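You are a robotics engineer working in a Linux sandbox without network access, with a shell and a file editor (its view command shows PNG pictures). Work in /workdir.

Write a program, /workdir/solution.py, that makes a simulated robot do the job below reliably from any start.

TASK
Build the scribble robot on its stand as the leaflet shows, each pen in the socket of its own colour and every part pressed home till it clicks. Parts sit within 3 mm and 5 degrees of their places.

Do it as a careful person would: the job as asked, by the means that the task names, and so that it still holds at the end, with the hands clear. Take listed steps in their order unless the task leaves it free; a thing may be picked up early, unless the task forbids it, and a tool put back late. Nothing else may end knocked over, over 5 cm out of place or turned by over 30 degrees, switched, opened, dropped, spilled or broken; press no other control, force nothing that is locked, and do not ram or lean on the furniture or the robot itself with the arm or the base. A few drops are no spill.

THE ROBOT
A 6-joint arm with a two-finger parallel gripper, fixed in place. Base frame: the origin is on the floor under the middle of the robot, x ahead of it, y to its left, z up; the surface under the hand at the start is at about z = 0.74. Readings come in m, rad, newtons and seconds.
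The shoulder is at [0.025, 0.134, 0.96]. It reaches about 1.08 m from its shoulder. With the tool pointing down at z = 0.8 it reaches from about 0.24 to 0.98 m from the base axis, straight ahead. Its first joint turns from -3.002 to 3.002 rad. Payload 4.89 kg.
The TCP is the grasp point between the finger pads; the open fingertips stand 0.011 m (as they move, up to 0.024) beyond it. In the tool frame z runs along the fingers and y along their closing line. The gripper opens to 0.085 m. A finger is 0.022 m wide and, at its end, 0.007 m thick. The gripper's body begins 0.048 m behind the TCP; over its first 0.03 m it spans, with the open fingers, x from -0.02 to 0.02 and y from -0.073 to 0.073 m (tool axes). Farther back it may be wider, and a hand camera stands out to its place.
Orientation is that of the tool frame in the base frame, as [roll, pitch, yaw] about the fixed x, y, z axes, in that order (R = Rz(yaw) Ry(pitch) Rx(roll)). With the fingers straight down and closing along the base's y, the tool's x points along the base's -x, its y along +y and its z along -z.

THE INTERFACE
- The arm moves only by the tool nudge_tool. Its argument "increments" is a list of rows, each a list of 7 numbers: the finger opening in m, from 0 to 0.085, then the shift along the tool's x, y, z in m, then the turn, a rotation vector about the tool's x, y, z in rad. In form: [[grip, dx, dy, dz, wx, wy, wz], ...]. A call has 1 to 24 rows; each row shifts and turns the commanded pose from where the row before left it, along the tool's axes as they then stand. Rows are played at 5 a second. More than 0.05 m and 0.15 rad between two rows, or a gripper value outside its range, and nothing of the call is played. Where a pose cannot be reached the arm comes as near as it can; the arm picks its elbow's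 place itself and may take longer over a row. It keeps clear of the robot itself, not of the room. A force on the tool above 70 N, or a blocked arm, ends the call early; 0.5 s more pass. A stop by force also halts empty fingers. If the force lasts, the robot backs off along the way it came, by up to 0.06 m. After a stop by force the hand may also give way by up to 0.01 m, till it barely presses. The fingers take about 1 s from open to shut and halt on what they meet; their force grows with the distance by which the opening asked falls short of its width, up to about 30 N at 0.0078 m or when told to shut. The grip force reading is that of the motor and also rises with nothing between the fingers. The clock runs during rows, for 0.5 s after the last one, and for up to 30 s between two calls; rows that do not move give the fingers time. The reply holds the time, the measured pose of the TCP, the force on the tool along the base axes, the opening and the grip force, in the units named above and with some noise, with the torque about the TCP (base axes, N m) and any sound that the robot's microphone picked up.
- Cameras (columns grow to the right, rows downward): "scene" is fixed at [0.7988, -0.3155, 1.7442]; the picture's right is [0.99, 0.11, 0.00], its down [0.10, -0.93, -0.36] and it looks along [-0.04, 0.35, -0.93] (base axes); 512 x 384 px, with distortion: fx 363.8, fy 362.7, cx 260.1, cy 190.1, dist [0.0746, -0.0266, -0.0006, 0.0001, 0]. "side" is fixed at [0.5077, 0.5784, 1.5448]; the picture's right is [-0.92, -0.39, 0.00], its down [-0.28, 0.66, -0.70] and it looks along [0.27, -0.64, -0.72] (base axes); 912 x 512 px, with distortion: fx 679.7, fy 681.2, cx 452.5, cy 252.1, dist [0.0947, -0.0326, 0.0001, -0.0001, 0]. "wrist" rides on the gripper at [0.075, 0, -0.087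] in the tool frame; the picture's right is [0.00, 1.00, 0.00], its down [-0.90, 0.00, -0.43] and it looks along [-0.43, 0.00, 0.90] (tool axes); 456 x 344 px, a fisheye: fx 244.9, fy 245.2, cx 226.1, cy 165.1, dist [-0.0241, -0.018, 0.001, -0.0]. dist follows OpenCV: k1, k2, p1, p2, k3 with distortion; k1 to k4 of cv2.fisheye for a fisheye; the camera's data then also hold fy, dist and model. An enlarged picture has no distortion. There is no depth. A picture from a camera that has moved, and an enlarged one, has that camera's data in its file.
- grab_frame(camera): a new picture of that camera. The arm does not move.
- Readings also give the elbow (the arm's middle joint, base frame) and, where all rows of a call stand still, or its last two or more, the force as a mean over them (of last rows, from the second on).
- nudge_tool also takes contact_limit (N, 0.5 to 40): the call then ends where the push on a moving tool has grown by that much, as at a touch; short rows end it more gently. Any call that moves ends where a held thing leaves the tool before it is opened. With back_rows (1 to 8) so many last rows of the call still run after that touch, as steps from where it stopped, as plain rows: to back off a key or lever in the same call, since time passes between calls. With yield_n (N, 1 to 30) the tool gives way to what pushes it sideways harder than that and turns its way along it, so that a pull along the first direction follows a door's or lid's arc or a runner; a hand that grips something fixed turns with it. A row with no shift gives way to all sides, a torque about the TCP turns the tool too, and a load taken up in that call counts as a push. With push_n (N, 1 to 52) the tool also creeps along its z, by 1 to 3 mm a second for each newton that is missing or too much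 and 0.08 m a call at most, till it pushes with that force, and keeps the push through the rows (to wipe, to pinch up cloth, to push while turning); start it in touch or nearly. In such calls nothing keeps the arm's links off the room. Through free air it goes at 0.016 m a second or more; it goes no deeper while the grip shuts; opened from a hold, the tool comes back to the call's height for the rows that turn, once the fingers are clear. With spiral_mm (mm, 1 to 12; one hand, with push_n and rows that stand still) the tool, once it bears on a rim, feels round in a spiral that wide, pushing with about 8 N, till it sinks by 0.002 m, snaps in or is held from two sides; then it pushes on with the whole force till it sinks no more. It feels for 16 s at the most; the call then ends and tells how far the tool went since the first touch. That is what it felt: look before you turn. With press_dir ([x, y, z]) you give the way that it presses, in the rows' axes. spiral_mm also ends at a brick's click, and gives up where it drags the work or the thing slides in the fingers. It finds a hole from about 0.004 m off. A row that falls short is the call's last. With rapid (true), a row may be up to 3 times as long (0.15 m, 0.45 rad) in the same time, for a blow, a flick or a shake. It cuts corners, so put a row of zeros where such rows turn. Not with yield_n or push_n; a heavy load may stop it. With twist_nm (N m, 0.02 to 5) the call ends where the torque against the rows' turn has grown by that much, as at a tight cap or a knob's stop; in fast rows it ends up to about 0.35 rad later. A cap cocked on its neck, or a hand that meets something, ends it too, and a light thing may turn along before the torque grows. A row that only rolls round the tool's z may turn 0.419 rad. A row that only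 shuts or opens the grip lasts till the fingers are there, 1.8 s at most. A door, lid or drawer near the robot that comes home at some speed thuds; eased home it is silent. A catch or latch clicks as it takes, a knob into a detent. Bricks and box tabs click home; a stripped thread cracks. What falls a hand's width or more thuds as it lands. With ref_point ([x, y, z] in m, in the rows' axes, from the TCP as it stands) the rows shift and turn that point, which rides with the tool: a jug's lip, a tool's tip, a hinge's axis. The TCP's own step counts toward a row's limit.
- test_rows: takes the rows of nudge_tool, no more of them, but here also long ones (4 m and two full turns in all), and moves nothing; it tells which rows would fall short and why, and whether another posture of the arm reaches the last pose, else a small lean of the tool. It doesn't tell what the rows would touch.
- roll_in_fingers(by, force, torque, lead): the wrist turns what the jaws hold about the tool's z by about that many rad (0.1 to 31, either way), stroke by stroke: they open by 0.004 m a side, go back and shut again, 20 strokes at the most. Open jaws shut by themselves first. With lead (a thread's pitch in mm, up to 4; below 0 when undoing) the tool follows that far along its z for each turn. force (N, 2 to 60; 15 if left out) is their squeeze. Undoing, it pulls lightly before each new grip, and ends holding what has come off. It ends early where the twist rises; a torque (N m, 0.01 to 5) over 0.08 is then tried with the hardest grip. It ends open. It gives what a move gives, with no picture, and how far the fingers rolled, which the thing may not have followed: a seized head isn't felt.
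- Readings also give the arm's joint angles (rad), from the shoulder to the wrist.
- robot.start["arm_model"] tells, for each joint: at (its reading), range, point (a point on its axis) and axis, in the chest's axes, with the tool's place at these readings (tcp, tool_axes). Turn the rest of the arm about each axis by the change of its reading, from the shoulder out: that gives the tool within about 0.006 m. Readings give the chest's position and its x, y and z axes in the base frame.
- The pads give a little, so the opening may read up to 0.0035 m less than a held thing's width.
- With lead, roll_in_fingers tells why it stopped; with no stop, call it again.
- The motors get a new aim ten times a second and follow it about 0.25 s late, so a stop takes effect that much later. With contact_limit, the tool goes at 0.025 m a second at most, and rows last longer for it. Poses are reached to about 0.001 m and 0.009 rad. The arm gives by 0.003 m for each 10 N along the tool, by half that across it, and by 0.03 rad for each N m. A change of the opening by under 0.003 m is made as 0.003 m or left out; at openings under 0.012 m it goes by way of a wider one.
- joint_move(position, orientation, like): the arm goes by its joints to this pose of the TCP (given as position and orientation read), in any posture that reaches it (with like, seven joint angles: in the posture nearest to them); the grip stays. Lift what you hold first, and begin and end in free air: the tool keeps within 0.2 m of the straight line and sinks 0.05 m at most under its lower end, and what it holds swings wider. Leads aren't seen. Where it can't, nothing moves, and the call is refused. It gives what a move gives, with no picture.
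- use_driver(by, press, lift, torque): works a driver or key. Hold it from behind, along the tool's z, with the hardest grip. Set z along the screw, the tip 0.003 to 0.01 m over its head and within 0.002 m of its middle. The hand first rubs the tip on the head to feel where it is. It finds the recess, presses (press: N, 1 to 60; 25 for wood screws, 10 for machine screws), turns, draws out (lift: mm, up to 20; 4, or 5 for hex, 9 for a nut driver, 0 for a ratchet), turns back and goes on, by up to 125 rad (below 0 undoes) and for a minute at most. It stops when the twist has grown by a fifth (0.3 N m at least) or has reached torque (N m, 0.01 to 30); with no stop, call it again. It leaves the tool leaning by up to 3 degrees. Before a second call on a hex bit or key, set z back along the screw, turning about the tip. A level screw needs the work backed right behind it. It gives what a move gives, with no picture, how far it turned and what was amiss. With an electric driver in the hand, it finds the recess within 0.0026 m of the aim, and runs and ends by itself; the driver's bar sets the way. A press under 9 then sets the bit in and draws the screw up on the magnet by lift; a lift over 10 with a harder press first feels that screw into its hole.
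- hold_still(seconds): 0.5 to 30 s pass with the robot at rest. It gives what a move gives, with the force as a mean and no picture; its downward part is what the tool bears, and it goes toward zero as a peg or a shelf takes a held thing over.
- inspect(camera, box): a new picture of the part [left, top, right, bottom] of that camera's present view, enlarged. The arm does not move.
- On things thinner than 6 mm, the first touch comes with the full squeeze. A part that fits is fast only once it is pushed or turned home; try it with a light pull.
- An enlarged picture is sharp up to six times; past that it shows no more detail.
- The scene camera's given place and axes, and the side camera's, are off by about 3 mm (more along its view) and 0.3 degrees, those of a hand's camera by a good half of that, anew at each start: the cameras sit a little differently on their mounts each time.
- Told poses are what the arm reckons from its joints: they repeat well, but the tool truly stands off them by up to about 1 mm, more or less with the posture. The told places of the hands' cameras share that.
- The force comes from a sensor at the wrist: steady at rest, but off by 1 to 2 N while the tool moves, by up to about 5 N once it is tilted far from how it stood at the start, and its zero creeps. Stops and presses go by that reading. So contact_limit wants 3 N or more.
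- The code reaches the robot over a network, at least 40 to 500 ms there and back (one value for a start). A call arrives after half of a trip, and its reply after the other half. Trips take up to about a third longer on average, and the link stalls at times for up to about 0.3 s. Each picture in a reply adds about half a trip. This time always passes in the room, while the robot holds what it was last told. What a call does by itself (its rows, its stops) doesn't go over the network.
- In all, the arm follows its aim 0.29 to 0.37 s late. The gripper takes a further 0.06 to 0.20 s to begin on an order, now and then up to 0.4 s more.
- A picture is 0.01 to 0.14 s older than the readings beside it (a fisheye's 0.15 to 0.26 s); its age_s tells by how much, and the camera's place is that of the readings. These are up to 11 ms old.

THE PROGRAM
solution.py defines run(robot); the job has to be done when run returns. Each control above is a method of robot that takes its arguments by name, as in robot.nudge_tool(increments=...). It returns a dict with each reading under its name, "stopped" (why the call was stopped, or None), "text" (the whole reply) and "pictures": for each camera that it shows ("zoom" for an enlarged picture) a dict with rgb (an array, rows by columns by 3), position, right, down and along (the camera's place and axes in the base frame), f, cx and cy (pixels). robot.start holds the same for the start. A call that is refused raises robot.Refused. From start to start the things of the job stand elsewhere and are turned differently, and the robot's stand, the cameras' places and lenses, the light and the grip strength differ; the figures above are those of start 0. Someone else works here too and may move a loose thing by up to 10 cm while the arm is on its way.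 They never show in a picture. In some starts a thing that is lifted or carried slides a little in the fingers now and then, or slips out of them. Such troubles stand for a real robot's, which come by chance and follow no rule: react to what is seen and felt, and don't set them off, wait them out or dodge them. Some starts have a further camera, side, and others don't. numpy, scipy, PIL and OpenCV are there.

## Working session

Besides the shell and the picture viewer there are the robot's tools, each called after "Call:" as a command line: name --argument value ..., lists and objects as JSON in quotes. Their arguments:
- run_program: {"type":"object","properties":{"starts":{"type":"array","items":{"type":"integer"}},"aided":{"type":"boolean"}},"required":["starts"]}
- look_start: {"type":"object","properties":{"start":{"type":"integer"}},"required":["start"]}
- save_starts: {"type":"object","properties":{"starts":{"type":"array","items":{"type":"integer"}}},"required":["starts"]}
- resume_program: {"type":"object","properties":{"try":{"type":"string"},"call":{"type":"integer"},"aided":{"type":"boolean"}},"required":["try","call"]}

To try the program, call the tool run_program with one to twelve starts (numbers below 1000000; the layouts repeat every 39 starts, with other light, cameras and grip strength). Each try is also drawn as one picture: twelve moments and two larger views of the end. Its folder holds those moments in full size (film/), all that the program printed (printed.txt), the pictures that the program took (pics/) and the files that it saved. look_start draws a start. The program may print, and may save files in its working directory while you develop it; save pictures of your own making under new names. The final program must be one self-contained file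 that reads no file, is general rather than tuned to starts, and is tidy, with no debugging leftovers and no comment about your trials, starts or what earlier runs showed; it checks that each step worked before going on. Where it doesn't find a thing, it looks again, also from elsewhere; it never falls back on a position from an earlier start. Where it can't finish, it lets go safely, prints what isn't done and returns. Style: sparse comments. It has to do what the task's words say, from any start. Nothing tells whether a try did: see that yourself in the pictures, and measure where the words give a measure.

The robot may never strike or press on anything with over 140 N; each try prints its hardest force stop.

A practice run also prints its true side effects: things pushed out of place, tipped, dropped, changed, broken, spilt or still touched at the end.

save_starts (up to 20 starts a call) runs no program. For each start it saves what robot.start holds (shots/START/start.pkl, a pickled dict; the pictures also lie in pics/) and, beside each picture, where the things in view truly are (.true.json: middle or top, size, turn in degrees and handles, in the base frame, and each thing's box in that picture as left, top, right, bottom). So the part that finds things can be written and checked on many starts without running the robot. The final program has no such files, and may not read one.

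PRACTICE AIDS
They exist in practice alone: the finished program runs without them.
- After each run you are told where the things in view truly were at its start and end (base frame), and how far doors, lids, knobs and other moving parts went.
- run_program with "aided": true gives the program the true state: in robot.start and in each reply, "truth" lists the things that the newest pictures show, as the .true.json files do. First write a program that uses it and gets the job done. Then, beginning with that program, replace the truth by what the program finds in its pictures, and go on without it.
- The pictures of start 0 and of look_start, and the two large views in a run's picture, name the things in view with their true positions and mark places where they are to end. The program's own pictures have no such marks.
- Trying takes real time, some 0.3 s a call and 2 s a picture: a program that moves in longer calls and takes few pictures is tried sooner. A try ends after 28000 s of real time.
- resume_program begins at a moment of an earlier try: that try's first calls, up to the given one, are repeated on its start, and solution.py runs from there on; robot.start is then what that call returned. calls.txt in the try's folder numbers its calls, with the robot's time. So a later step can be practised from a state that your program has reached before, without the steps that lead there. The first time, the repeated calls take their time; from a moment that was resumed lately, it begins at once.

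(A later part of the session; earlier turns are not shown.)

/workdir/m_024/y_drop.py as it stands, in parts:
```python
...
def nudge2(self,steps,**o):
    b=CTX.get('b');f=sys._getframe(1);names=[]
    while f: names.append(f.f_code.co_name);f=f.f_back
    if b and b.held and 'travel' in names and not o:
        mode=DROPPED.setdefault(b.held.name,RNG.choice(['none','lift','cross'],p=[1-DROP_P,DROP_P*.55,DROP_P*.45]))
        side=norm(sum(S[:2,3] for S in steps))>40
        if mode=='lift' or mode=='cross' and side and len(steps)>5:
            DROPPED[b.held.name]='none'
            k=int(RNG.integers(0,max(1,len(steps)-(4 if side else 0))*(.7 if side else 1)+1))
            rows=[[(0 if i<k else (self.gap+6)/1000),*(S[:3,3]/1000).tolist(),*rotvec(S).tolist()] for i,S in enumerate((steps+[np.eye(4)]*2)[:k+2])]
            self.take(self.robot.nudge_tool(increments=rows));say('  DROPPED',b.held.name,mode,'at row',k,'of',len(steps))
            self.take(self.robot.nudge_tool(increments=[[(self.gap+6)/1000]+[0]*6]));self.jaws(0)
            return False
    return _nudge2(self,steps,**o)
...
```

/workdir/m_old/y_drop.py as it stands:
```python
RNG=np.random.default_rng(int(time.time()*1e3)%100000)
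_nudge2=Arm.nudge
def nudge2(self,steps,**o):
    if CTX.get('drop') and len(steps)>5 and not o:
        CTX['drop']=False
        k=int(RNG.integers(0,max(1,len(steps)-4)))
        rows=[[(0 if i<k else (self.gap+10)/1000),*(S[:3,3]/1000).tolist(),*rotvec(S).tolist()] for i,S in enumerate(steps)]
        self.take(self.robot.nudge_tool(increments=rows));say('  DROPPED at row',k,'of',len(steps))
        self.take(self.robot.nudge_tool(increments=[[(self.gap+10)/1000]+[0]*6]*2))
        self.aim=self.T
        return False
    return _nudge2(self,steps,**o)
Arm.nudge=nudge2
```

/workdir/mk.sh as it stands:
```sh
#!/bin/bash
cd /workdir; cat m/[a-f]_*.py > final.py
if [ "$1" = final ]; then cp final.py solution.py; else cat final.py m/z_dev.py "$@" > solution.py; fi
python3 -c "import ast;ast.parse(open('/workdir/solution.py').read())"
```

Call:
run_program --starts '[101,102,103,104,105,106,107,108,109,110,111,112]'

```text
start 101: the program ran to its end; ended at 483 s after 302 calls; force stops 0; side effects: none; picture: runs/025_start101/film.png
truly, at the start (base frame, m): red felt pen middle [0.665, 0.056, 0.819], turned -45.0 degrees; blue felt pen middle [0.58, -0.028, 0.819], turned -45.0 degrees; green felt pen middle [0.708, 0.099, 0.819], turned -45.0 degrees; purple felt pen middle [0.623, 0.014, 0.819], turned -45.0 degrees; shaker motor middle [0.87, -0.311, 0.782], turned -45.0 degrees; off-centre weight middle [0.926, -0.367, 0.781], turned -45.0 degrees; teal block battery middle [0.937, -0.251, 0.789], turned -45.0 degrees; plug-in switch middle [0.993, -0.301, 0.78], turned -45.0 degrees; plug-in lamp middle [0.654, -0.067, 0.783], turned -45.0 degrees; plug-in lamp middle [0.704, -0.018, 0.783], turned -45.0 degrees
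truly, at the end (base frame, m): red felt pen middle [0.762, -0.134, 0.82], turned -45.0 degrees; blue felt pen middle [0.821, -0.194, 0.82], turned 58.0 degrees; green felt pen middle [0.881, -0.135, 0.82], turned -45.0 degrees; purple felt pen middle [0.822, -0.075, 0.82], turned -45.0 degrees; shaker motor middle [0.821, -0.134, 0.841], turned -46.0 degrees; off-centre weight middle [0.828, -0.141, 0.857], turned -45.0 degrees; teal block battery middle [0.857, -0.099, 0.848], turned -45.0 degrees; plug-in switch middle [0.784, -0.171, 0.839], turned -46.0 degrees; plug-in lamp middle [0.783, -0.096, 0.842], turned -45.0 degrees; plug-in lamp middle [0.859, -0.173, 0.842], turned -21.0 degrees; round deck middle [0.821, -0.134, 0.829], turned -45.0 degrees; scribble robot board middle [0.813, -0.141, 0.782], turned -45.0 degrees
blue pen: it slipped out of the fingers; trying again
All parts have clicked home.
slid 2 snaps 10 cpu 61

start 102: the program ran to its end; ended at 488 s after 274 calls; force stops 0; side effects: none; picture: runs/025_start102/film.png
truly, at the start (base frame, m): red felt pen middle [0.524, 0.198, 0.819], turned -45.0 degrees; blue felt pen middle [0.439, 0.113, 0.819], turned -45.0 degrees; green felt pen middle [0.566, 0.24, 0.819], turned -45.0 degrees; purple felt pen middle [0.481, 0.155, 0.819], turned -45.0 degrees; shaker motor middle [0.728, -0.17, 0.782], turned -45.0 degrees; off-centre weight middle [0.784, -0.226, 0.781], turned -45.0 degrees; teal block battery middle [0.795, -0.11, 0.789], turned -45.0 degrees; plug-in switch middle [0.852, -0.159, 0.78], turned -45.0 degrees; plug-in lamp middle [0.513, 0.074, 0.783], turned -45.0 degrees; plug-in lamp middle [0.562, 0.124, 0.783], turned -45.0 degrees;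 round deck middle [0.679, 0.007, 0.829], turned -45.0 degrees; scribble robot board middle [0.672, 0.0, 0.782], turned -45.0 degrees
truly, at the end (base frame, m): red felt pen middle [0.621, 0.006, 0.82], turned -44.0 degrees; blue felt pen middle [0.681, -0.052, 0.82], turned -45.0 degrees; green felt pen middle [0.739, 0.008, 0.82], turned -45.0 degrees; purple felt pen middle [0.679, 0.066, 0.82], turned -45.0 degrees; shaker motor middle [0.68, 0.007, 0.841], turned -44.0 degrees; off-centre weight middle [0.687, 0.001, 0.857], turned -44.0 degrees; teal block battery middle [0.715, 0.043, 0.848], turned -45.0 degrees; plug-in switch middle [0.644, -0.03, 0.839], turned -44.0 degrees; plug-in lamp middle [0.641, 0.045, 0.842], turned -44.0 degrees; plug-in lamp middle [0.719, -0.031, 0.842], turned -45.0 degrees; round deck middle [0.68, 0.007, 0.829], turned -44.0 degrees; scribble robot board middle [0.672, 0.0, 0.782], turned -45.0 degrees
All parts have clicked home.
slid 0 snaps 10 cpu 42

start 103: the program ran to its end; ended at 388 s after 281 calls; force stops 0; side effects: none; picture: runs/025_start103/film.png
truly, at the start (base frame, m): red felt pen middle [0.63, 0.233, 0.819], turned -45.0 degrees; blue felt pen middle [0.545, 0.148, 0.819], turned -45.0 degrees; green felt pen middle [0.672, 0.276, 0.819], turned -45.0 degrees; purple felt pen middle [0.587, 0.191, 0.819], turned -45.0 degrees; shaker motor middle [0.834, -0.134, 0.782], turned -45.0 degrees; off-centre weight middle [0.89, -0.19, 0.781], turned -45.0 degrees; teal block battery middle [0.902, -0.074, 0.789], turned -45.0 degrees; plug-in switch middle [0.958, -0.124, 0.78], turned -45.0 degrees; plug-in lamp middle [0.619, 0.11, 0.783], turned -45.0 degrees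; plug-in lamp middle [0.668, 0.159, 0.783], turned -45.0 degrees; round deck middle [0.785, 0.042, 0.829], turned -45.0 degrees
truly, at the end (base frame, m): red felt pen middle [0.726, 0.042, 0.82], turned -44.0 degrees; blue felt pen middle [0.786, -0.017, 0.82], turned -44.0 degrees; green felt pen middle [0.845, 0.043, 0.82], turned -45.0 degrees; purple felt pen middle [0.785, 0.102, 0.82], turned -45.0 degrees; shaker motor middle [0.786, 0.043, 0.841], turned -44.0 degrees; off-centre weight middle [0.792, 0.036, 0.857], turned -44.0 degrees; teal block battery middle [0.821, 0.078, 0.848], turned -45.0 degrees; plug-in switch middle [0.749, 0.006, 0.839], turned -44.0 degrees; plug-in lamp middle [0.747, 0.081, 0.842], turned -45.0 degrees; plug-in lamp middle [0.824, 0.005, 0.842], turned -44.0 degrees; round deck middle [0.786, 0.043, 0.829], turned -45.0 degrees; scribble robot board middle [0.778, 0.035, 0.782], turned -45.0 degrees
All parts have clicked home.
slid 0 snaps 10 cpu 45

start 104: the program ran to its end; ended at 357 s after 252 calls; force stops 0; side effects: none; picture: runs/025_start104/film.png
truly, at the start (base frame, m): red felt pen middle [0.594, 0.127, 0.819], turned -45.0 degrees; blue felt pen middle [0.51, 0.042, 0.819], turned -45.0 degrees; green felt pen middle [0.637, 0.17, 0.819], turned -45.0 degrees; purple felt pen middle [0.552, 0.085, 0.819], turned -45.0 degrees; shaker motor middle [0.799, -0.24, 0.782], turned -45.0 degrees; off-centre weight middle [0.855, -0.296, 0.781], turned -45.0 degrees; teal block battery middle [0.866, -0.18, 0.789], turned -45.0 degrees; plug-in switch middle [0.923, -0.23, 0.78], turned -45.0 degrees; plug-in lamp middle [0.583, 0.004, 0.783], turned -45.0 degrees; plug-in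 lamp middle [0.633, 0.053, 0.783], turned -45.0 degrees; round deck middle [0.75, -0.064, 0.829], turned -45.0 degrees; scribble robot board middle [0.742, -0.071, 0.782], turned -45.0 degrees
truly, at the end (base frame, m): red felt pen middle [0.691, -0.063, 0.82], turned -45.0 degrees; blue felt pen middle [0.75, -0.123, 0.82], turned -46.0 degrees; green felt pen middle [0.809, -0.064, 0.82], turned -45.0 degrees; purple felt pen middle [0.75, -0.004, 0.82], turned -46.0 degrees; shaker motor middle [0.75, -0.063, 0.841], turned -45.0 degrees; off-centre weight middle [0.756, -0.07, 0.857], turned -45.0 degrees; teal block battery middle [0.786, -0.028, 0.848], turned -45.0 degrees; plug-in switch middle [0.713, -0.1, 0.839], turned -45.0 degrees; plug-in lamp middle [0.712, -0.025, 0.842], turned -45.0 degrees; plug-in lamp middle [0.788, -0.102, 0.842], turned -45.0 degrees; round deck middle [0.75, -0.063, 0.829], turned -45.0 degrees; scribble robot board middle [0.742, -0.071, 0.782], turned -45.0 degrees
All parts have clicked home.
slid 0 snaps 10 cpu 41

start 105: the program ran to its end; ended at 369 s after 257 calls; force stops 0; side effects: none; picture: runs/025_start105/film.png
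truly, at the start (base frame, m): red felt pen middle [0.63, 0.163, 0.819], turned -45.0 degrees; blue felt pen middle [0.545, 0.078, 0.819], turned -45.0 degrees; green felt pen middle [0.672, 0.205, 0.819], turned -45.0 degrees; purple felt pen middle [0.587, 0.12, 0.819], turned -45.0 degrees; shaker motor middle [0.834, -0.205, 0.782], turned -45.0 degrees; off-centre weight middle [0.89, -0.261, 0.781], turned -45.0 degrees; teal block battery middle [0.902, -0.145, 0.789], turned -45.0 degrees; plug-in switch middle [0.958, -0.194, 0.78], turned -45.0 degrees; plug-in lamp middle [0.619, 0.039, 0.783], turned -45.0 degrees; plug-in lamp middle [0.668, 0.088, 0.783], turned -45.0 degrees; round deck middle [0.785, -0.028, 0.829], turned -45.0 degrees; scribble robot board middle [0.778, -0.035, 0.782], turned -45.0 degrees
truly, at the end (base frame, m): red felt pen middle [0.725, -0.027, 0.82], turned -46.0 degrees; blue felt pen middle [0.784, -0.087, 0.82], turned -46.0 degrees; green felt pen middle [0.844, -0.029, 0.82], turned -46.0 degrees; purple felt pen middle [0.786, 0.032, 0.82], turned -46.0 degrees; shaker motor middle [0.785, -0.028, 0.841], turned -46.0 degrees; off-centre weight middle [0.791, -0.034, 0.857], turned -46.0 degrees; teal block battery middle [0.821, 0.007, 0.848], turned -46.0 degrees; plug-in switch middle [0.747, -0.064, 0.839], turned -45.0 degrees; plug-in lamp middle [0.747, 0.011, 0.842], turned -46.0 degrees; plug-in lamp middle [0.822, -0.067, 0.842], turned -46.0 degrees; round deck middle [0.785, -0.028, 0.829], turned -46.0 degrees; scribble robot board middle [0.778, -0.035, 0.782], turned -45.0 degrees
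All parts have clicked home.
slid 0 snaps 10 cpu 42

start 106: the program ran to its end; ended at 452 s after 259 calls; force stops 0; side effects: none; picture: runs/025_start106/film.png
truly, at the start (base frame, m): red felt pen middle [0.7, 0.233, 0.819], turned -45.0 degrees; blue felt pen middle [0.616, 0.148, 0.819], turned -45.0 degrees; green felt pen middle [0.743, 0.276, 0.819], turned -45.0 degrees; purple felt pen middle [0.658, 0.191, 0.819], turned -45.0 degrees; shaker motor middle [0.905, -0.134, 0.782], turned -45.0 degrees; off-centre weight middle [0.961, -0.19, 0.781], turned -45.0 degrees; teal block battery middle [0.972, -0.074, 0.789], turned -45.0 degrees; plug-in switch middle [1.029, -0.124, 0.78], turned -45.0 degrees; plug-in lamp middle [0.689, 0.11, 0.783], turned -45.0 degrees; plug-in lamp middle [0.739, 0.159, 0.783], turned -45.0 degrees
truly, at the end (base frame, m): red felt pen middle [0.796, 0.041, 0.82], turned -44.0 degrees; blue felt pen middle [0.856, -0.018, 0.82], turned -44.0 degrees; green felt pen middle [0.915, 0.042, 0.82], turned -62.0 degrees; purple felt pen middle [0.855, 0.101, 0.82], turned -45.0 degrees; shaker motor middle [0.856, 0.042, 0.841], turned -44.0 degrees; off-centre weight middle [0.862, 0.035, 0.857], turned -44.0 degrees; teal block battery middle [0.891, 0.078, 0.848], turned -44.0 degrees; plug-in switch middle [0.819, 0.004, 0.839], turned -43.0 degrees; plug-in lamp middle [0.817, 0.079, 0.842], turned -44.0 degrees; plug-in lamp middle [0.894, 0.004, 0.842], turned -44.0 degrees; round deck middle [0.856, 0.042, 0.829], turned -44.0 degrees; scribble robot board middle [0.849, 0.035, 0.782], turned -45.0 degrees
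All parts have clicked home.
slid 0 snaps 10 cpu 45

start 107: the program ran to its end; ended at 416 s after 256 calls; force stops 0; side effects: none; picture: runs/025_start107/film.png
truly, at the start (base frame, m): red felt pen middle [0.559, 0.092, 0.819], turned -45.0 degrees; blue felt pen middle [0.474, 0.007, 0.819], turned -45.0 degrees; green felt pen middle [0.602, 0.134, 0.819], turned -45.0 degrees; purple felt pen middle [0.517, 0.049, 0.819], turned -45.0 degrees; shaker motor middle [0.764, -0.276, 0.782], turned -45.0 degrees; off-centre weight middle [0.82, -0.332, 0.781], turned -45.0 degrees; teal block battery middle [0.831, -0.216, 0.789], turned -45.0 degrees; plug-in switch middle [0.887, -0.265, 0.78], turned -45.0 degrees; plug-in lamp middle [0.548, -0.032, 0.783], turned -45.0 degrees; plug-in lamp middle [0.598, 0.018, 0.783], turned -45.0 degrees; round deck middle [0.714, -0.099, 0.829], turned -45.0 degrees; scribble robot board middle [0.707, -0.106, 0.782], turned -45.0 degrees
truly, at the end (base frame, m): red felt pen middle [0.655, -0.1, 0.82], turned -45.0 degrees; blue felt pen middle [0.714, -0.159, 0.82], turned -45.0 degrees; green felt pen middle [0.773, -0.1, 0.82], turned -45.0 degrees; purple felt pen middle [0.714, -0.04, 0.82], turned -45.0 degrees; shaker motor middle [0.714, -0.1, 0.841], turned -45.0 degrees; off-centre weight middle [0.72, -0.106, 0.857], turned -45.0 degrees; teal block battery middle [0.749, -0.064, 0.848], turned -45.0 degrees; plug-in switch middle [0.677, -0.137, 0.839], turned -46.0 degrees; plug-in lamp middle [0.676, -0.062, 0.842], turned -45.0 degrees; plug-in lamp middle [0.752, -0.138, 0.842], turned -45.0 degrees; round deck middle [0.714, -0.1, 0.829], turned -45.0 degrees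; scribble robot board middle [0.707, -0.106, 0.782], turned -45.0 degrees
All parts have clicked home.
slid 0 snaps 10 cpu 42

start 108: the program ran to its end; ended at 494 s after 314 calls; force stops 0; side effects: none; picture: runs/025_start108/film.png
truly, at the start (base frame, m): red felt pen middle [0.63, 0.092, 0.819], turned -45.0 degrees; blue felt pen middle [0.545, 0.007, 0.819], turned -45.0 degrees; green felt pen middle [0.672, 0.134, 0.819], turned -45.0 degrees; purple felt pen middle [0.587, 0.049, 0.819], turned -45.0 degrees; shaker motor middle [0.834, -0.276, 0.782], turned -45.0 degrees; off-centre weight middle [0.89, -0.332, 0.781], turned -45.0 degrees; teal block battery middle [0.902, -0.216, 0.789], turned -45.0 degrees; plug-in switch middle [0.958, -0.265, 0.78], turned -45.0 degrees; plug-in lamp middle [0.619, -0.032, 0.783], turned -45.0 degrees; plug-in lamp middle [0.668, 0.018, 0.783], turned -45.0 degrees; round deck middle [0.785, -0.099, 0.829], turned -45.0 degrees; scribble robot board middle [0.778, -0.106, 0.782], turned -45.0 degrees
truly, at the end (base frame, m): red felt pen middle [0.724, -0.098, 0.82], turned 26.0 degrees; blue felt pen middle [0.783, -0.158, 0.82], turned -45.0 degrees; green felt pen middle [0.843, -0.1, 0.82], turned -46.0 degrees; purple felt pen middle [0.784, -0.04, 0.82], turned -45.0 degrees; shaker motor middle [0.784, -0.099, 0.841], turned -46.0 degrees; off-centre weight middle [0.79, -0.106, 0.857], turned -46.0 degrees; teal block battery middle [0.82, -0.064, 0.848], turned -46.0 degrees; plug-in switch middle [0.747, -0.135, 0.839], turned -45.0 degrees; plug-in lamp middle [0.746, -0.06, 0.842], turned -46.0 degrees; plug-in lamp middle [0.822, -0.138, 0.842], turned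 -46.0 degrees; round deck middle [0.784, -0.099, 0.829], turned -46.0 degrees; scribble robot board middle [0.778, -0.106, 0.782], turned -45.0 degrees
red pen: it slipped out of the fingers; trying again
All parts have clicked home.
slid 1 snaps 10 cpu 87

start 109: the program ran to its end; ended at 347 s after 250 calls; force stops 0; side effects: none; picture: runs/025_start109/film.png
truly, at the start (base frame, m): red felt pen middle [0.594, 0.127, 0.819], turned -45.0 degrees; blue felt pen middle [0.51, 0.042, 0.819], turned -45.0 degrees; green felt pen middle [0.637, 0.17, 0.819], turned -45.0 degrees; purple felt pen middle [0.552, 0.085, 0.819], turned -45.0 degrees; shaker motor middle [0.799, -0.24, 0.782], turned -45.0 degrees; off-centre weight middle [0.855, -0.296, 0.781], turned -45.0 degrees; teal block battery middle [0.866, -0.18, 0.789], turned -45.0 degrees; plug-in switch middle [0.923, -0.23, 0.78], turned -45.0 degrees; plug-in lamp middle [0.583, 0.004, 0.783], turned -45.0 degrees; plug-in lamp middle [0.633, 0.053, 0.783], turned -45.0 degrees; round deck middle [0.75, -0.064, 0.829], turned -45.0 degrees; scribble robot board middle [0.742, -0.071, 0.782], turned -45.0 degrees
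truly, at the end (base frame, m): red felt pen middle [0.69, -0.064, 0.82], turned -45.0 degrees; blue felt pen middle [0.749, -0.123, 0.82], turned -45.0 degrees; green felt pen middle [0.808, -0.064, 0.82], turned -45.0 degrees; purple felt pen middle [0.749, -0.005, 0.82], turned -45.0 degrees; shaker motor middle [0.749, -0.064, 0.841], turned -45.0 degrees; off-centre weight middle [0.756, -0.07, 0.857], turned -45.0 degrees; teal block battery middle [0.784, -0.028, 0.848], turned -45.0 degrees; plug-in switch middle [0.713, -0.101, 0.839], turned -45.0 degrees; plug-in lamp middle [0.711, -0.026, 0.842], turned -45.0 degrees; plug-in lamp middle [0.788, -0.102, 0.842], turned -44.0 degrees; round deck middle [0.749, -0.064, 0.829], turned -45.0 degrees; scribble robot board middle [0.742, -0.071, 0.782], turned -45.0 degrees
All parts have clicked home.
slid 0 snaps 10 cpu 41

start 110: the program ran to its end; ended at 402 s after 264 calls; force stops 0; side effects: none; picture: runs/025_start110/film.png
truly, at the start (base frame, m): red felt pen middle [0.665, 0.127, 0.819], turned -45.0 degrees; blue felt pen middle [0.58, 0.042, 0.819], turned -45.0 degrees; green felt pen middle [0.708, 0.17, 0.819], turned -45.0 degrees; purple felt pen middle [0.623, 0.085, 0.819], turned -45.0 degrees; shaker motor middle [0.87, -0.24, 0.782], turned -45.0 degrees; off-centre weight middle [0.926, -0.296, 0.781], turned -45.0 degrees; teal block battery middle [0.937, -0.18, 0.789], turned -45.0 degrees; plug-in switch middle [0.993, -0.23, 0.78], turned -45.0 degrees; plug-in lamp middle [0.654, 0.004, 0.783], turned -45.0 degrees; plug-in lamp middle [0.704, 0.053, 0.783], turned -45.0 degrees; round deck middle [0.82, -0.064, 0.829], turned -45.0 degrees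; scribble robot board middle [0.813, -0.071, 0.782], turned -45.0 degrees
truly, at the end (base frame, m): red felt pen middle [0.76, -0.064, 0.82], turned -45.0 degrees; blue felt pen middle [0.82, -0.124, 0.82], turned -45.0 degrees; green felt pen middle [0.879, -0.064, 0.82], turned -45.0 degrees; purple felt pen middle [0.82, -0.005, 0.82], turned -45.0 degrees; shaker motor middle [0.82, -0.064, 0.841], turned -45.0 degrees; off-centre weight middle [0.826, -0.071, 0.857], turned -45.0 degrees; teal block battery middle [0.855, -0.029, 0.848], turned -45.0 degrees; plug-in switch middle [0.783, -0.101, 0.839], turned -45.0 degrees; plug-in lamp middle [0.782, -0.026, 0.842], turned -45.0 degrees; plug-in lamp middle [0.858, -0.103, 0.842], turned -45.0 degrees; round deck middle [0.82, -0.064, 0.829], turned -45.0 degrees; scribble robot board middle [0.813, -0.071, 0.782], turned -45.0 degrees
All parts have clicked home.
slid 0 snaps 10 cpu 43

start 111: the program ran to its end; ended at 477 s after 268 calls; force stops 0; side effects: none; picture: runs/025_start111/film.png
truly, at the start (base frame, m): red felt pen middle [0.559, 0.163, 0.819], turned -45.0 degrees; blue felt pen middle [0.474, 0.078, 0.819], turned -45.0 degrees; green felt pen middle [0.602, 0.205, 0.819], turned -45.0 degrees; purple felt pen middle [0.517, 0.12, 0.819], turned -45.0 degrees; shaker motor middle [0.764, -0.205, 0.782], turned -45.0 degrees; off-centre weight middle [0.82, -0.261, 0.781], turned -45.0 degrees; teal block battery middle [0.831, -0.145, 0.789], turned -45.0 degrees; plug-in switch middle [0.887, -0.194, 0.78], turned -45.0 degrees; plug-in lamp middle [0.548, 0.039, 0.783], turned -45.0 degrees; plug-in lamp middle [0.598, 0.088, 0.783], turned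 -45.0 degrees; round deck middle [0.714, -0.028, 0.829], turned -45.0 degrees; scribble robot board middle [0.707, -0.035, 0.782], turned -45.0 degrees
truly, at the end (base frame, m): red felt pen middle [0.656, -0.027, 0.82], turned -46.0 degrees; blue felt pen middle [0.714, -0.088, 0.82], turned -46.0 degrees; green felt pen middle [0.775, -0.029, 0.82], turned -46.0 degrees; purple felt pen middle [0.716, 0.031, 0.82], turned -46.0 degrees; shaker motor middle [0.715, -0.028, 0.841], turned -46.0 degrees; off-centre weight middle [0.722, -0.035, 0.857], turned -46.0 degrees; teal block battery middle [0.751, 0.006, 0.848], turned -45.0 degrees; plug-in switch middle [0.678, -0.064, 0.839], turned -45.0 degrees; plug-in lamp middle [0.678, 0.011, 0.842], turned -34.0 degrees; plug-in lamp middle [0.753, -0.067, 0.842], turned -46.0 degrees; round deck middle [0.715, -0.028, 0.829], turned -46.0 degrees; scribble robot board middle [0.707, -0.035, 0.782], turned -45.0 degrees
All parts have clicked home.
slid 1 snaps 10 cpu 42

start 112: the program ran to its end; ended at 434 s after 261 calls; force stops 0; side effects: none; picture: runs/025_start112/film.png
truly, at the start (base frame, m): red felt pen middle [0.559, 0.233, 0.819], turned -45.0 degrees; blue felt pen middle [0.474, 0.148, 0.819], turned -45.0 degrees; green felt pen middle [0.602, 0.276, 0.819], turned -45.0 degrees; purple felt pen middle [0.517, 0.191, 0.819], turned -45.0 degrees; shaker motor middle [0.764, -0.134, 0.782], turned -45.0 degrees; off-centre weight middle [0.82, -0.19, 0.781], turned -45.0 degrees; teal block battery middle [0.831, -0.074, 0.789], turned -45.0 degrees; plug-in switch middle [0.887, -0.124, 0.78], turned -45.0 degrees; plug-in lamp middle [0.548, 0.11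, 0.783], turned -45.0 degrees; plug-in lamp middle [0.598, 0.159, 0.783], turned -45.0 degrees; round deck middle [0.714, 0.042, 0.829], turned -45.0 degrees
truly, at the end (base frame, m): red felt pen middle [0.655, 0.043, 0.82], turned -46.0 degrees; blue felt pen middle [0.713, -0.018, 0.82], turned -46.0 degrees; green felt pen middle [0.774, 0.04, 0.82], turned -46.0 degrees; purple felt pen middle [0.715, 0.101, 0.82], turned -46.0 degrees; shaker motor middle [0.714, 0.042, 0.841], turned -46.0 degrees; off-centre weight middle [0.721, 0.035, 0.857], turned -46.0 degrees; teal block battery middle [0.751, 0.076, 0.848], turned -46.0 degrees; plug-in switch middle [0.677, 0.005, 0.839], turned -47.0 degrees; plug-in lamp middle [0.677, 0.08, 0.842], turned -46.0 degrees; plug-in lamp middle [0.752, 0.003, 0.842], turned -46.0 degrees; round deck middle [0.714, 0.042, 0.829], turned -46.0 degrees; scribble robot board middle [0.707, 0.035, 0.782], turned -45.0 degrees
All parts have clicked home.
slid 1 snaps 10 cpu 41
```

View /workdir/runs/025_start108/film.png

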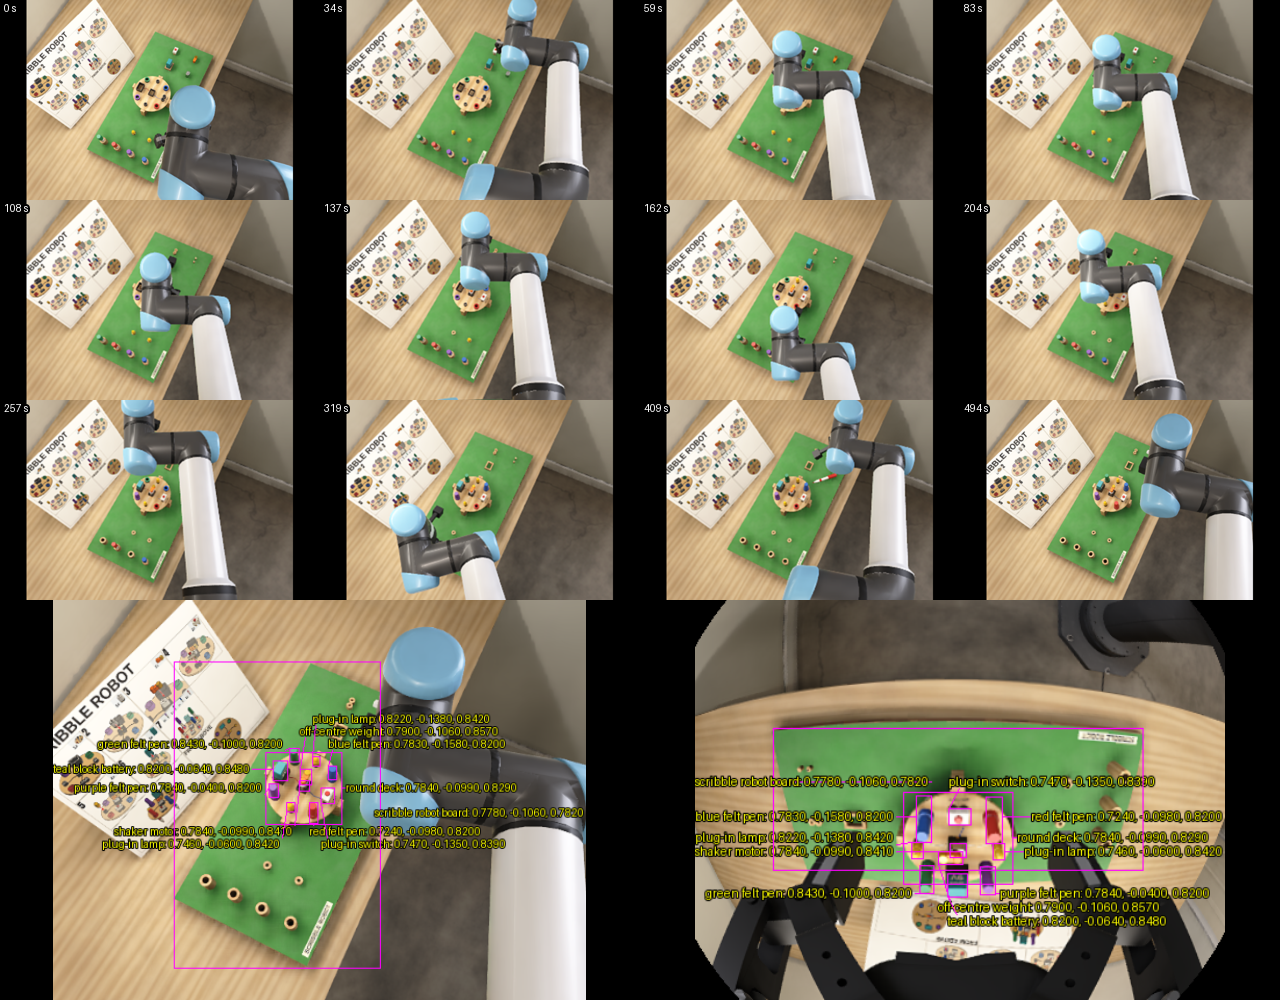

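```bash
cd /workdir; for d in runs/025_*; do echo $d $(grep -A3 "== insert" $d/trace.txt | grep -o "ff [0-9]*" | sort | uniq -c | sort -rn | head -2 | tr '\n' ' '); grep -E "SLID|TROUBLE|STOP" $d/trace.txt | cut -c1-150; done
```

```text
runs/025_start101 10 ff 34 3 ff 33
  #26 grip 0.67/0.52 0.70/0.58 d [-0.95 -0.02 -3.24] [ 0.1  2.6 -0.3] !SLID switch
    t360 12 [-287.4   -54.34   50.53] [ 0.  -0.   0.1] F [-0.7, -0.1, -0.7] gap 0.0 ff 26 !STOP stopped in row 4: the held thing left the tool; the co
!! TROUBLE in advance it slipped out of the fingers
  #97 grip 0.72/0.77 0.74/0.78 d [0.01 1.31 0.02] [-0.1 -0.   0.1] !SLID red pen
runs/025_start102 10 ff 36
runs/025_start103 8 ff 37 2 ff 36
runs/025_start104 10 ff 40
runs/025_start105 9 ff 32 1 ff 31
runs/025_start106 9 ff 29 4 ff 28
runs/025_start107 7 ff 29 2 ff 28
runs/025_start108 10 ff 30 1 ff 29
    t322 [-99.67  40.68 121.44] [-0.   0.5  0.5] F [0.1, 0.4, -0.6] gap 0.0 ff 24 heard: thud !STOP stopped in row 6: the held thing left the tool; th
!! TROUBLE in insert it slipped out of the fingers
  #98 grip 0.74/0.85 0.86/0.97 d [-0.2   1.43 -0.13] [ 0.7 -1.7 -0. ] !SLID red pen
runs/025_start109 6 ff 33 4 ff 32
runs/025_start110 11 ff 30 2 ff 29
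runs/025_start111 10 ff 33
  #28 grip 0.56/0.41 0.78/0.62 d [-0.16 -0.13 -3.57] [-0.   0.2  0.4] !SLID switch
runs/025_start112 9 ff 40 1 ff 39
  #74 grip 0.73/0.78 0.73/0.65 d [ 0.02 -1.29  0.05] [ 0.5 -0.1  0. ] !SLID blue pen
```

```bash
cd /workdir && sed -i 's/^DROP_P=.*/DROP_P=1.0;LIFT=0.0/; s/p=\[1-DROP_P,DROP_P\*.55,DROP_P\*.45\]/p=[1-DROP_P,DROP_P*LIFT,DROP_P*(1-LIFT)]/; s/(.7 if side else 1)/(.85 if side else 1)/' m/y_drop.py && head -12 m/y_drop.py | cut -c1-200 && ./mk.sh m/y_drop.py
```

```text
DROP_P=1.0;LIFT=0.0
RNG=np.random.default_rng(0);DROPPED={}
_nudge2=Arm.nudge
def nudge2(self,steps,**o):
    b=CTX.get('b');f=sys._getframe(1);names=[]
    while f: names.append(f.f_code.co_name);f=f.f_back
    if b and b.held and 'travel' in names and not o:
        mode=DROPPED.setdefault(b.held.name,RNG.choice(['none','lift','cross'],p=[1-DROP_P,DROP_P*LIFT,DROP_P*(1-LIFT)]))
        side=norm(sum(S[:2,3] for S in steps))>40
        if mode=='lift' or mode=='cross' and side and len(steps)>5:
            DROPPED[b.held.name]='none'
            k=int(RNG.integers(0,max(1,len(steps)-(4 if side else 0))*(.85 if side else 1)+1))
```

Call:
run_program --starts '[113,114,115,116,117,118,119,120]'

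```text
start 113: the program ran to its end; ended at 2772 s after 1117 calls; force stops 0; side effects: none; picture: runs/026_start113/film.png
truly, at the start (base frame, m): red felt pen middle [0.594, 0.127, 0.819], turned -45.0 degrees; blue felt pen middle [0.51, 0.042, 0.819], turned -45.0 degrees; green felt pen middle [0.637, 0.17, 0.819], turned -45.0 degrees; purple felt pen middle [0.552, 0.085, 0.819], turned -45.0 degrees; shaker motor middle [0.799, -0.24, 0.782], turned -45.0 degrees; off-centre weight middle [0.855, -0.296, 0.781], turned -45.0 degrees; teal block battery middle [0.866, -0.18, 0.789], turned -45.0 degrees; plug-in switch middle [0.923, -0.23, 0.78], turned -45.0 degrees; plug-in lamp middle [0.583, 0.004, 0.783], turned -45.0 degrees; plug-in lamp middle [0.633, 0.053, 0.783], turned -45.0 degrees; round deck middle [0.75, -0.064, 0.829], turned -45.0 degrees; scribble robot board middle [0.742, -0.071, 0.782], turned -45.0 degrees
truly, at the end (base frame, m): red felt pen middle [0.69, -0.06, 0.82], turned 32.0 degrees; blue felt pen middle [0.747, -0.122, 0.82], turned -54.0 degrees; green felt pen middle [0.808, -0.066, 0.82], turned 166.0 degrees; purple felt pen middle [0.752, -0.004, 0.82], turned -20.0 degrees; shaker motor middle [0.749, -0.063, 0.841], turned -47.0 degrees; off-centre weight middle [0.755, -0.07, 0.857], turned -47.0 degrees; teal block battery middle [0.786, -0.029, 0.848], turned 133.0 degrees; plug-in switch middle [0.711, -0.098, 0.839], turned -47.0 degrees; plug-in lamp middle [0.713, -0.023, 0.842], turned -150.0 degrees; plug-in lamp middle [0.786, -0.103, 0.842], turned -105.0 degrees; round deck middle [0.749, -0.063, 0.829], turned -47.0 degrees; scribble robot board middle [0.743, -0.071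, 0.782], turned -45.0 degrees
dropped 10 troubles 16
slid 9 snaps 10 cpu 639

start 114: the program ran to its end; ended at 2034 s after 768 calls; force stops 0; side effects: none; picture: runs/026_start114/film.png
truly, at the start (base frame, m): red felt pen middle [0.524, 0.127, 0.819], turned -45.0 degrees; blue felt pen middle [0.439, 0.042, 0.819], turned -45.0 degrees; green felt pen middle [0.566, 0.17, 0.819], turned -45.0 degrees; purple felt pen middle [0.481, 0.085, 0.819], turned -45.0 degrees; shaker motor middle [0.728, -0.24, 0.782], turned -45.0 degrees; off-centre weight middle [0.784, -0.296, 0.781], turned -45.0 degrees; teal block battery middle [0.795, -0.18, 0.789], turned -45.0 degrees; plug-in switch middle [0.852, -0.23, 0.78], turned -45.0 degrees; plug-in lamp middle [0.513, 0.004, 0.783], turned -45.0 degrees; plug-in lamp middle [0.562, 0.053, 0.783], turned -45.0 degrees; round deck middle [0.679, -0.064, 0.829], turned -45.0 degrees; scribble robot board middle [0.672, -0.071, 0.782], turned -45.0 degrees; scribble robot leaflet middle [0.828, 0.216, 0.873], turned -54.0 degrees
truly, at the end (base frame, m): red felt pen middle [0.619, -0.063, 0.82], turned 132.0 degrees; blue felt pen middle [0.677, -0.123, 0.82], turned -147.0 degrees; green felt pen middle [0.738, -0.065, 0.82], turned -153.0 degrees; purple felt pen middle [0.68, -0.005, 0.82], turned 4.0 degrees; shaker motor middle [0.679, -0.064, 0.841], turned -46.0 degrees; off-centre weight middle [0.685, -0.071, 0.857], turned -46.0 degrees; teal block battery middle [0.715, -0.029, 0.848], turned -46.0 degrees; plug-in switch middle [0.641, -0.1, 0.839], turned -47.0 degrees; plug-in lamp middle [0.641, -0.025, 0.842], turned 124.0 degrees; plug-in lamp middle [0.716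, -0.103, 0.842], turned 145.0 degrees; round deck middle [0.679, -0.064, 0.829], turned -46.0 degrees; scribble robot board middle [0.672, -0.071, 0.782], turned -45.0 degrees
dropped 10 troubles 10
slid 2 snaps 10 cpu 441

start 115: the program ran to its end; ended at 1355 s after 540 calls; force stops 0; side effects: bot deck tipped; picture: runs/026_start115/film.png
truly, at the start (base frame, m): red felt pen middle [0.665, 0.269, 0.819], turned -45.0 degrees; blue felt pen middle [0.58, 0.184, 0.819], turned -45.0 degrees; green felt pen middle [0.708, 0.311, 0.819], turned -45.0 degrees; purple felt pen middle [0.623, 0.226, 0.819], turned -45.0 degrees; shaker motor middle [0.87, -0.099, 0.782], turned -45.0 degrees; off-centre weight middle [0.926, -0.155, 0.781], turned -45.0 degrees; teal block battery middle [0.937, -0.039, 0.789], turned -45.0 degrees; plug-in switch middle [0.993, -0.088, 0.78], turned -45.0 degrees; plug-in lamp middle [0.654, 0.145, 0.783], turned -45.0 degrees; plug-in lamp middle [0.704, 0.194, 0.783], turned -45.0 degrees
truly, at the end (base frame, m): red felt pen middle [0.665, 0.269, 0.819], turned -45.0 degrees; blue felt pen middle [0.58, 0.184, 0.819], turned -45.0 degrees; green felt pen middle [0.707, 0.311, 0.819], turned -45.0 degrees; purple felt pen middle [0.886, 0.108, 0.772], turned 147.0 degrees; shaker motor middle [0.96, 0.067, 0.787], turned -136.0 degrees; off-centre weight middle [0.951, 0.062, 0.772], turned -136.0 degrees; teal block battery middle [0.925, 0.102, 0.79], turned -135.0 degrees; plug-in switch middle [0.996, 0.03, 0.78], turned -135.0 degrees; plug-in lamp middle [0.999, 0.104, 0.787], turned 10.0 degrees; plug-in lamp middle [0.921, 0.029, 0.787], turned -33.0 degrees; scribble robot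 board middle [0.813, 0.071, 0.782], turned -45.0 degrees; round deck middle [0.962, 0.065, 0.799], turned -136.0 degrees
FAILED purple pen the deck was not found
dropped 7 troubles 10
slid 0 snaps 6 cpu 325

start 116: the program ran to its end; ended at 2789 s after 1150 calls; force stops 1, the hardest at 78 N; side effects: bot deck tipped; picture: runs/026_start116/film.png
truly, at the start (base frame, m): red felt pen middle [0.63, 0.163, 0.819], turned -45.0 degrees; blue felt pen middle [0.545, 0.078, 0.819], turned -45.0 degrees; green felt pen middle [0.672, 0.205, 0.819], turned -45.0 degrees; purple felt pen middle [0.587, 0.12, 0.819], turned -45.0 degrees; shaker motor middle [0.834, -0.205, 0.782], turned -45.0 degrees; off-centre weight middle [0.89, -0.261, 0.781], turned -45.0 degrees; teal block battery middle [0.902, -0.145, 0.789], turned -45.0 degrees; plug-in switch middle [0.958, -0.194, 0.78], turned -45.0 degrees; plug-in lamp middle [0.619, 0.039, 0.783], turned -45.0 degrees; plug-in lamp middle [0.668, 0.088, 0.783], turned -45.0 degrees; round deck middle [0.785, -0.028, 0.829], turned -45.0 degrees; scribble robot board middle [0.778, -0.035, 0.782], turned -45.0 degrees
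truly, at the end (base frame, m): red felt pen middle [0.71, 0.083, 0.819], turned -45.0 degrees; blue felt pen middle [0.839, 0.009, 0.772], turned 93.0 degrees; green felt pen middle [1.045, -0.115, 0.835], turned 149.0 degrees; purple felt pen middle [1.106, -0.085, 0.787], turned -168.0 degrees; shaker motor middle [1.075, -0.14, 0.786], turned -153.0 degrees; off-centre weight middle [1.059, -0.143, 0.779], turned -153.0 degrees; teal block battery middle [1.056, -0.093, 0.791], turned -153.0 degrees; plug-in switch middle [1.029, -0.251, 0.773], turned -44.0 degrees; plug-in lamp middle [1.115, -0.12, 0.754], turned 65.0 degrees; plug-in lamp middle [1.036, -0.159, 0.817], turned 105.0 degrees; scribble robot board middle [0.857, -0.117, 0.782], turned -45.0 degrees
FAILED switch the hand cannot get at it
FAILED blue pen it slipped out of the fingers
FAILED red pen the deck was not found
dropped 9 troubles 24
slid 6 snaps 7 cpu 816

start 117: the program ran to its end; ended at 2064 s after 867 calls; force stops 0; side effects: none; picture: runs/026_start117/film.png
truly, at the start (base frame, m): red felt pen middle [0.665, 0.198, 0.819], turned -45.0 degrees; blue felt pen middle [0.58, 0.113, 0.819], turned -45.0 degrees; green felt pen middle [0.708, 0.24, 0.819], turned -45.0 degrees; purple felt pen middle [0.623, 0.155, 0.819], turned -45.0 degrees; shaker motor middle [0.87, -0.17, 0.782], turned -45.0 degrees; off-centre weight middle [0.926, -0.226, 0.781], turned -45.0 degrees; teal block battery middle [0.937, -0.11, 0.789], turned -45.0 degrees; plug-in switch middle [0.993, -0.159, 0.78], turned -45.0 degrees; plug-in lamp middle [0.654, 0.074, 0.783], turned -45.0 degrees; plug-in lamp middle [0.704, 0.124, 0.783], turned -45.0 degrees
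truly, at the end (base frame, m): red felt pen middle [0.76, 0.006, 0.82], turned 103.0 degrees; blue felt pen middle [0.822, -0.052, 0.82], turned 98.0 degrees; green felt pen middle [0.879, 0.01, 0.82], turned 161.0 degrees; purple felt pen middle [0.818, 0.067, 0.82], turned -107.0 degrees; shaker motor middle [0.82, 0.008, 0.841], turned -43.0 degrees; off-centre weight middle [0.826, 0.001, 0.857], turned -44.0 degrees; teal block battery middle [0.854, 0.044, 0.848], turned -44.0 degrees; plug-in switch middle [0.784, -0.03, 0.839], turned -44.0 degrees; plug-in lamp middle [0.781, 0.045, 0.842], turned -9.0 degrees; plug-in lamp middle [0.859, -0.029, 0.842], turned 122.0 degrees; round deck middle [0.82, 0.008, 0.829], turned -43.0 degrees; scribble robot board middle [0.813, 0.0, 0.782], turned -45.0 degrees
dropped 10 troubles 10
slid 5 snaps 10 cpu 637

start 118: the program ran to its end; ended at 1620 s after 736 calls; force stops 0; side effects: none; picture: runs/026_start118/film.png
truly, at the start (base frame, m): red felt pen middle [0.594, 0.198, 0.819], turned -45.0 degrees; blue felt pen middle [0.51, 0.113, 0.819], turned -45.0 degrees; green felt pen middle [0.637, 0.24, 0.819], turned -45.0 degrees; purple felt pen middle [0.552, 0.155, 0.819], turned -45.0 degrees; shaker motor middle [0.799, -0.17, 0.782], turned -45.0 degrees; off-centre weight middle [0.855, -0.226, 0.781], turned -45.0 degrees; teal block battery middle [0.866, -0.11, 0.789], turned -45.0 degrees; plug-in switch middle [0.923, -0.159, 0.78], turned -45.0 degrees; plug-in lamp middle [0.583, 0.074, 0.783], turned -45.0 degrees; plug-in lamp middle [0.633, 0.124, 0.783], turned -45.0 degrees; round deck middle [0.75, 0.007, 0.829], turned -45.0 degrees; scribble robot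 board middle [0.742, 0.0, 0.782], turned -45.0 degrees
truly, at the end (base frame, m): red felt pen middle [0.69, 0.008, 0.82], turned -63.0 degrees; blue felt pen middle [0.749, -0.052, 0.82], turned -66.0 degrees; green felt pen middle [0.808, 0.007, 0.82], turned -101.0 degrees; purple felt pen middle [0.749, 0.067, 0.82], turned -132.0 degrees; shaker motor middle [0.749, 0.008, 0.841], turned -45.0 degrees; off-centre weight middle [0.755, 0.001, 0.857], turned -46.0 degrees; teal block battery middle [0.785, 0.043, 0.848], turned -46.0 degrees; plug-in switch middle [0.712, -0.029, 0.839], turned -46.0 degrees; plug-in lamp middle [0.711, 0.046, 0.842], turned 138.0 degrees; plug-in lamp middle [0.787, -0.031, 0.842], turned -81.0 degrees; round deck middle [0.749, 0.008, 0.829], turned -45.0 degrees; scribble robot board middle [0.742, 0.0, 0.782], turned -45.0 degrees
dropped 10 troubles 12
slid 2 snaps 10 cpu 451

start 119: the program ran to its end; ended at 1963 s after 869 calls; force stops 0; side effects: none; picture: runs/026_start119/film.png
truly, at the start (base frame, m): red felt pen middle [0.63, 0.163, 0.819], turned -45.0 degrees; blue felt pen middle [0.545, 0.078, 0.819], turned -45.0 degrees; green felt pen middle [0.672, 0.205, 0.819], turned -45.0 degrees; purple felt pen middle [0.587, 0.12, 0.819], turned -45.0 degrees; shaker motor middle [0.834, -0.205, 0.782], turned -45.0 degrees; off-centre weight middle [0.89, -0.261, 0.781], turned -45.0 degrees; teal block battery middle [0.902, -0.145, 0.789], turned -45.0 degrees; plug-in switch middle [0.958, -0.194, 0.78], turned -45.0 degrees; plug-in lamp middle [0.619, 0.039, 0.783], turned -45.0 degrees; plug-in lamp middle [0.668, 0.088, 0.783], turned -45.0 degrees
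truly, at the end (base frame, m): red felt pen middle [0.684, 0.103, 0.772], turned -104.0 degrees; blue felt pen middle [0.802, -0.169, 0.814], turned -115.0 degrees; green felt pen middle [0.871, -0.191, 0.814], turned 86.0 degrees; purple felt pen middle [0.807, -0.137, 0.814], turned 158.0 degrees; shaker motor middle [0.809, -0.2, 0.816], turned -40.0 degrees; off-centre weight middle [0.811, -0.211, 0.83], turned -40.0 degrees; teal block battery middle [0.836, -0.167, 0.843], turned 140.0 degrees; plug-in switch middle [0.779, -0.235, 0.791], turned -40.0 degrees; plug-in lamp middle [0.767, -0.165, 0.816], turned 86.0 degrees; plug-in lamp middle [0.85, -0.235, 0.816], turned 30.0 degrees; round deck middle [0.812, -0.196, 0.804], turned -40.0 degrees; scribble robot board middle [0.778, -0.035, 0.782], turned -45.0 degrees
FAILED blue pen the arm was stopped on its way
FAILED red pen the deck was not found
dropped 10 troubles 15
slid 5 snaps 8 cpu 553

start 120: the program ran to its end; ended at 2212 s after 913 calls; force stops 0; side effects: none; picture: runs/026_start120/film.png
truly, at the start (base frame, m): red felt pen middle [0.63, 0.163, 0.819], turned -45.0 degrees; blue felt pen middle [0.545, 0.078, 0.819], turned -45.0 degrees; green felt pen middle [0.672, 0.205, 0.819], turned -45.0 degrees; purple felt pen middle [0.587, 0.12, 0.819], turned -45.0 degrees; shaker motor middle [0.834, -0.205, 0.782], turned -45.0 degrees; off-centre weight middle [0.89, -0.261, 0.781], turned -45.0 degrees; teal block battery middle [0.902, -0.145, 0.789], turned -45.0 degrees; plug-in switch middle [0.958, -0.194, 0.78], turned -45.0 degrees; plug-in lamp middle [0.619, 0.039, 0.783], turned -45.0 degrees; plug-in lamp middle [0.668, 0.088, 0.783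], turned -45.0 degrees
truly, at the end (base frame, m): red felt pen middle [0.726, -0.028, 0.82], turned 168.0 degrees; blue felt pen middle [0.784, -0.088, 0.82], turned -109.0 degrees; green felt pen middle [0.844, -0.03, 0.82], turned -102.0 degrees; purple felt pen middle [0.786, 0.03, 0.82], turned 55.0 degrees; shaker motor middle [0.785, -0.029, 0.841], turned -45.0 degrees; off-centre weight middle [0.791, -0.036, 0.857], turned -46.0 degrees; teal block battery middle [0.821, 0.006, 0.848], turned -46.0 degrees; plug-in switch middle [0.748, -0.065, 0.839], turned 134.0 degrees; plug-in lamp middle [0.747, 0.01, 0.842], turned 56.0 degrees; plug-in lamp middle [0.823, -0.067, 0.842], turned -81.0 degrees; round deck middle [0.785, -0.029, 0.829], turned -46.0 degrees; scribble robot board middle [0.778, -0.035, 0.782], turned -45.0 degrees
dropped 10 troubles 11
slid 3 snaps 10 cpu 722
```

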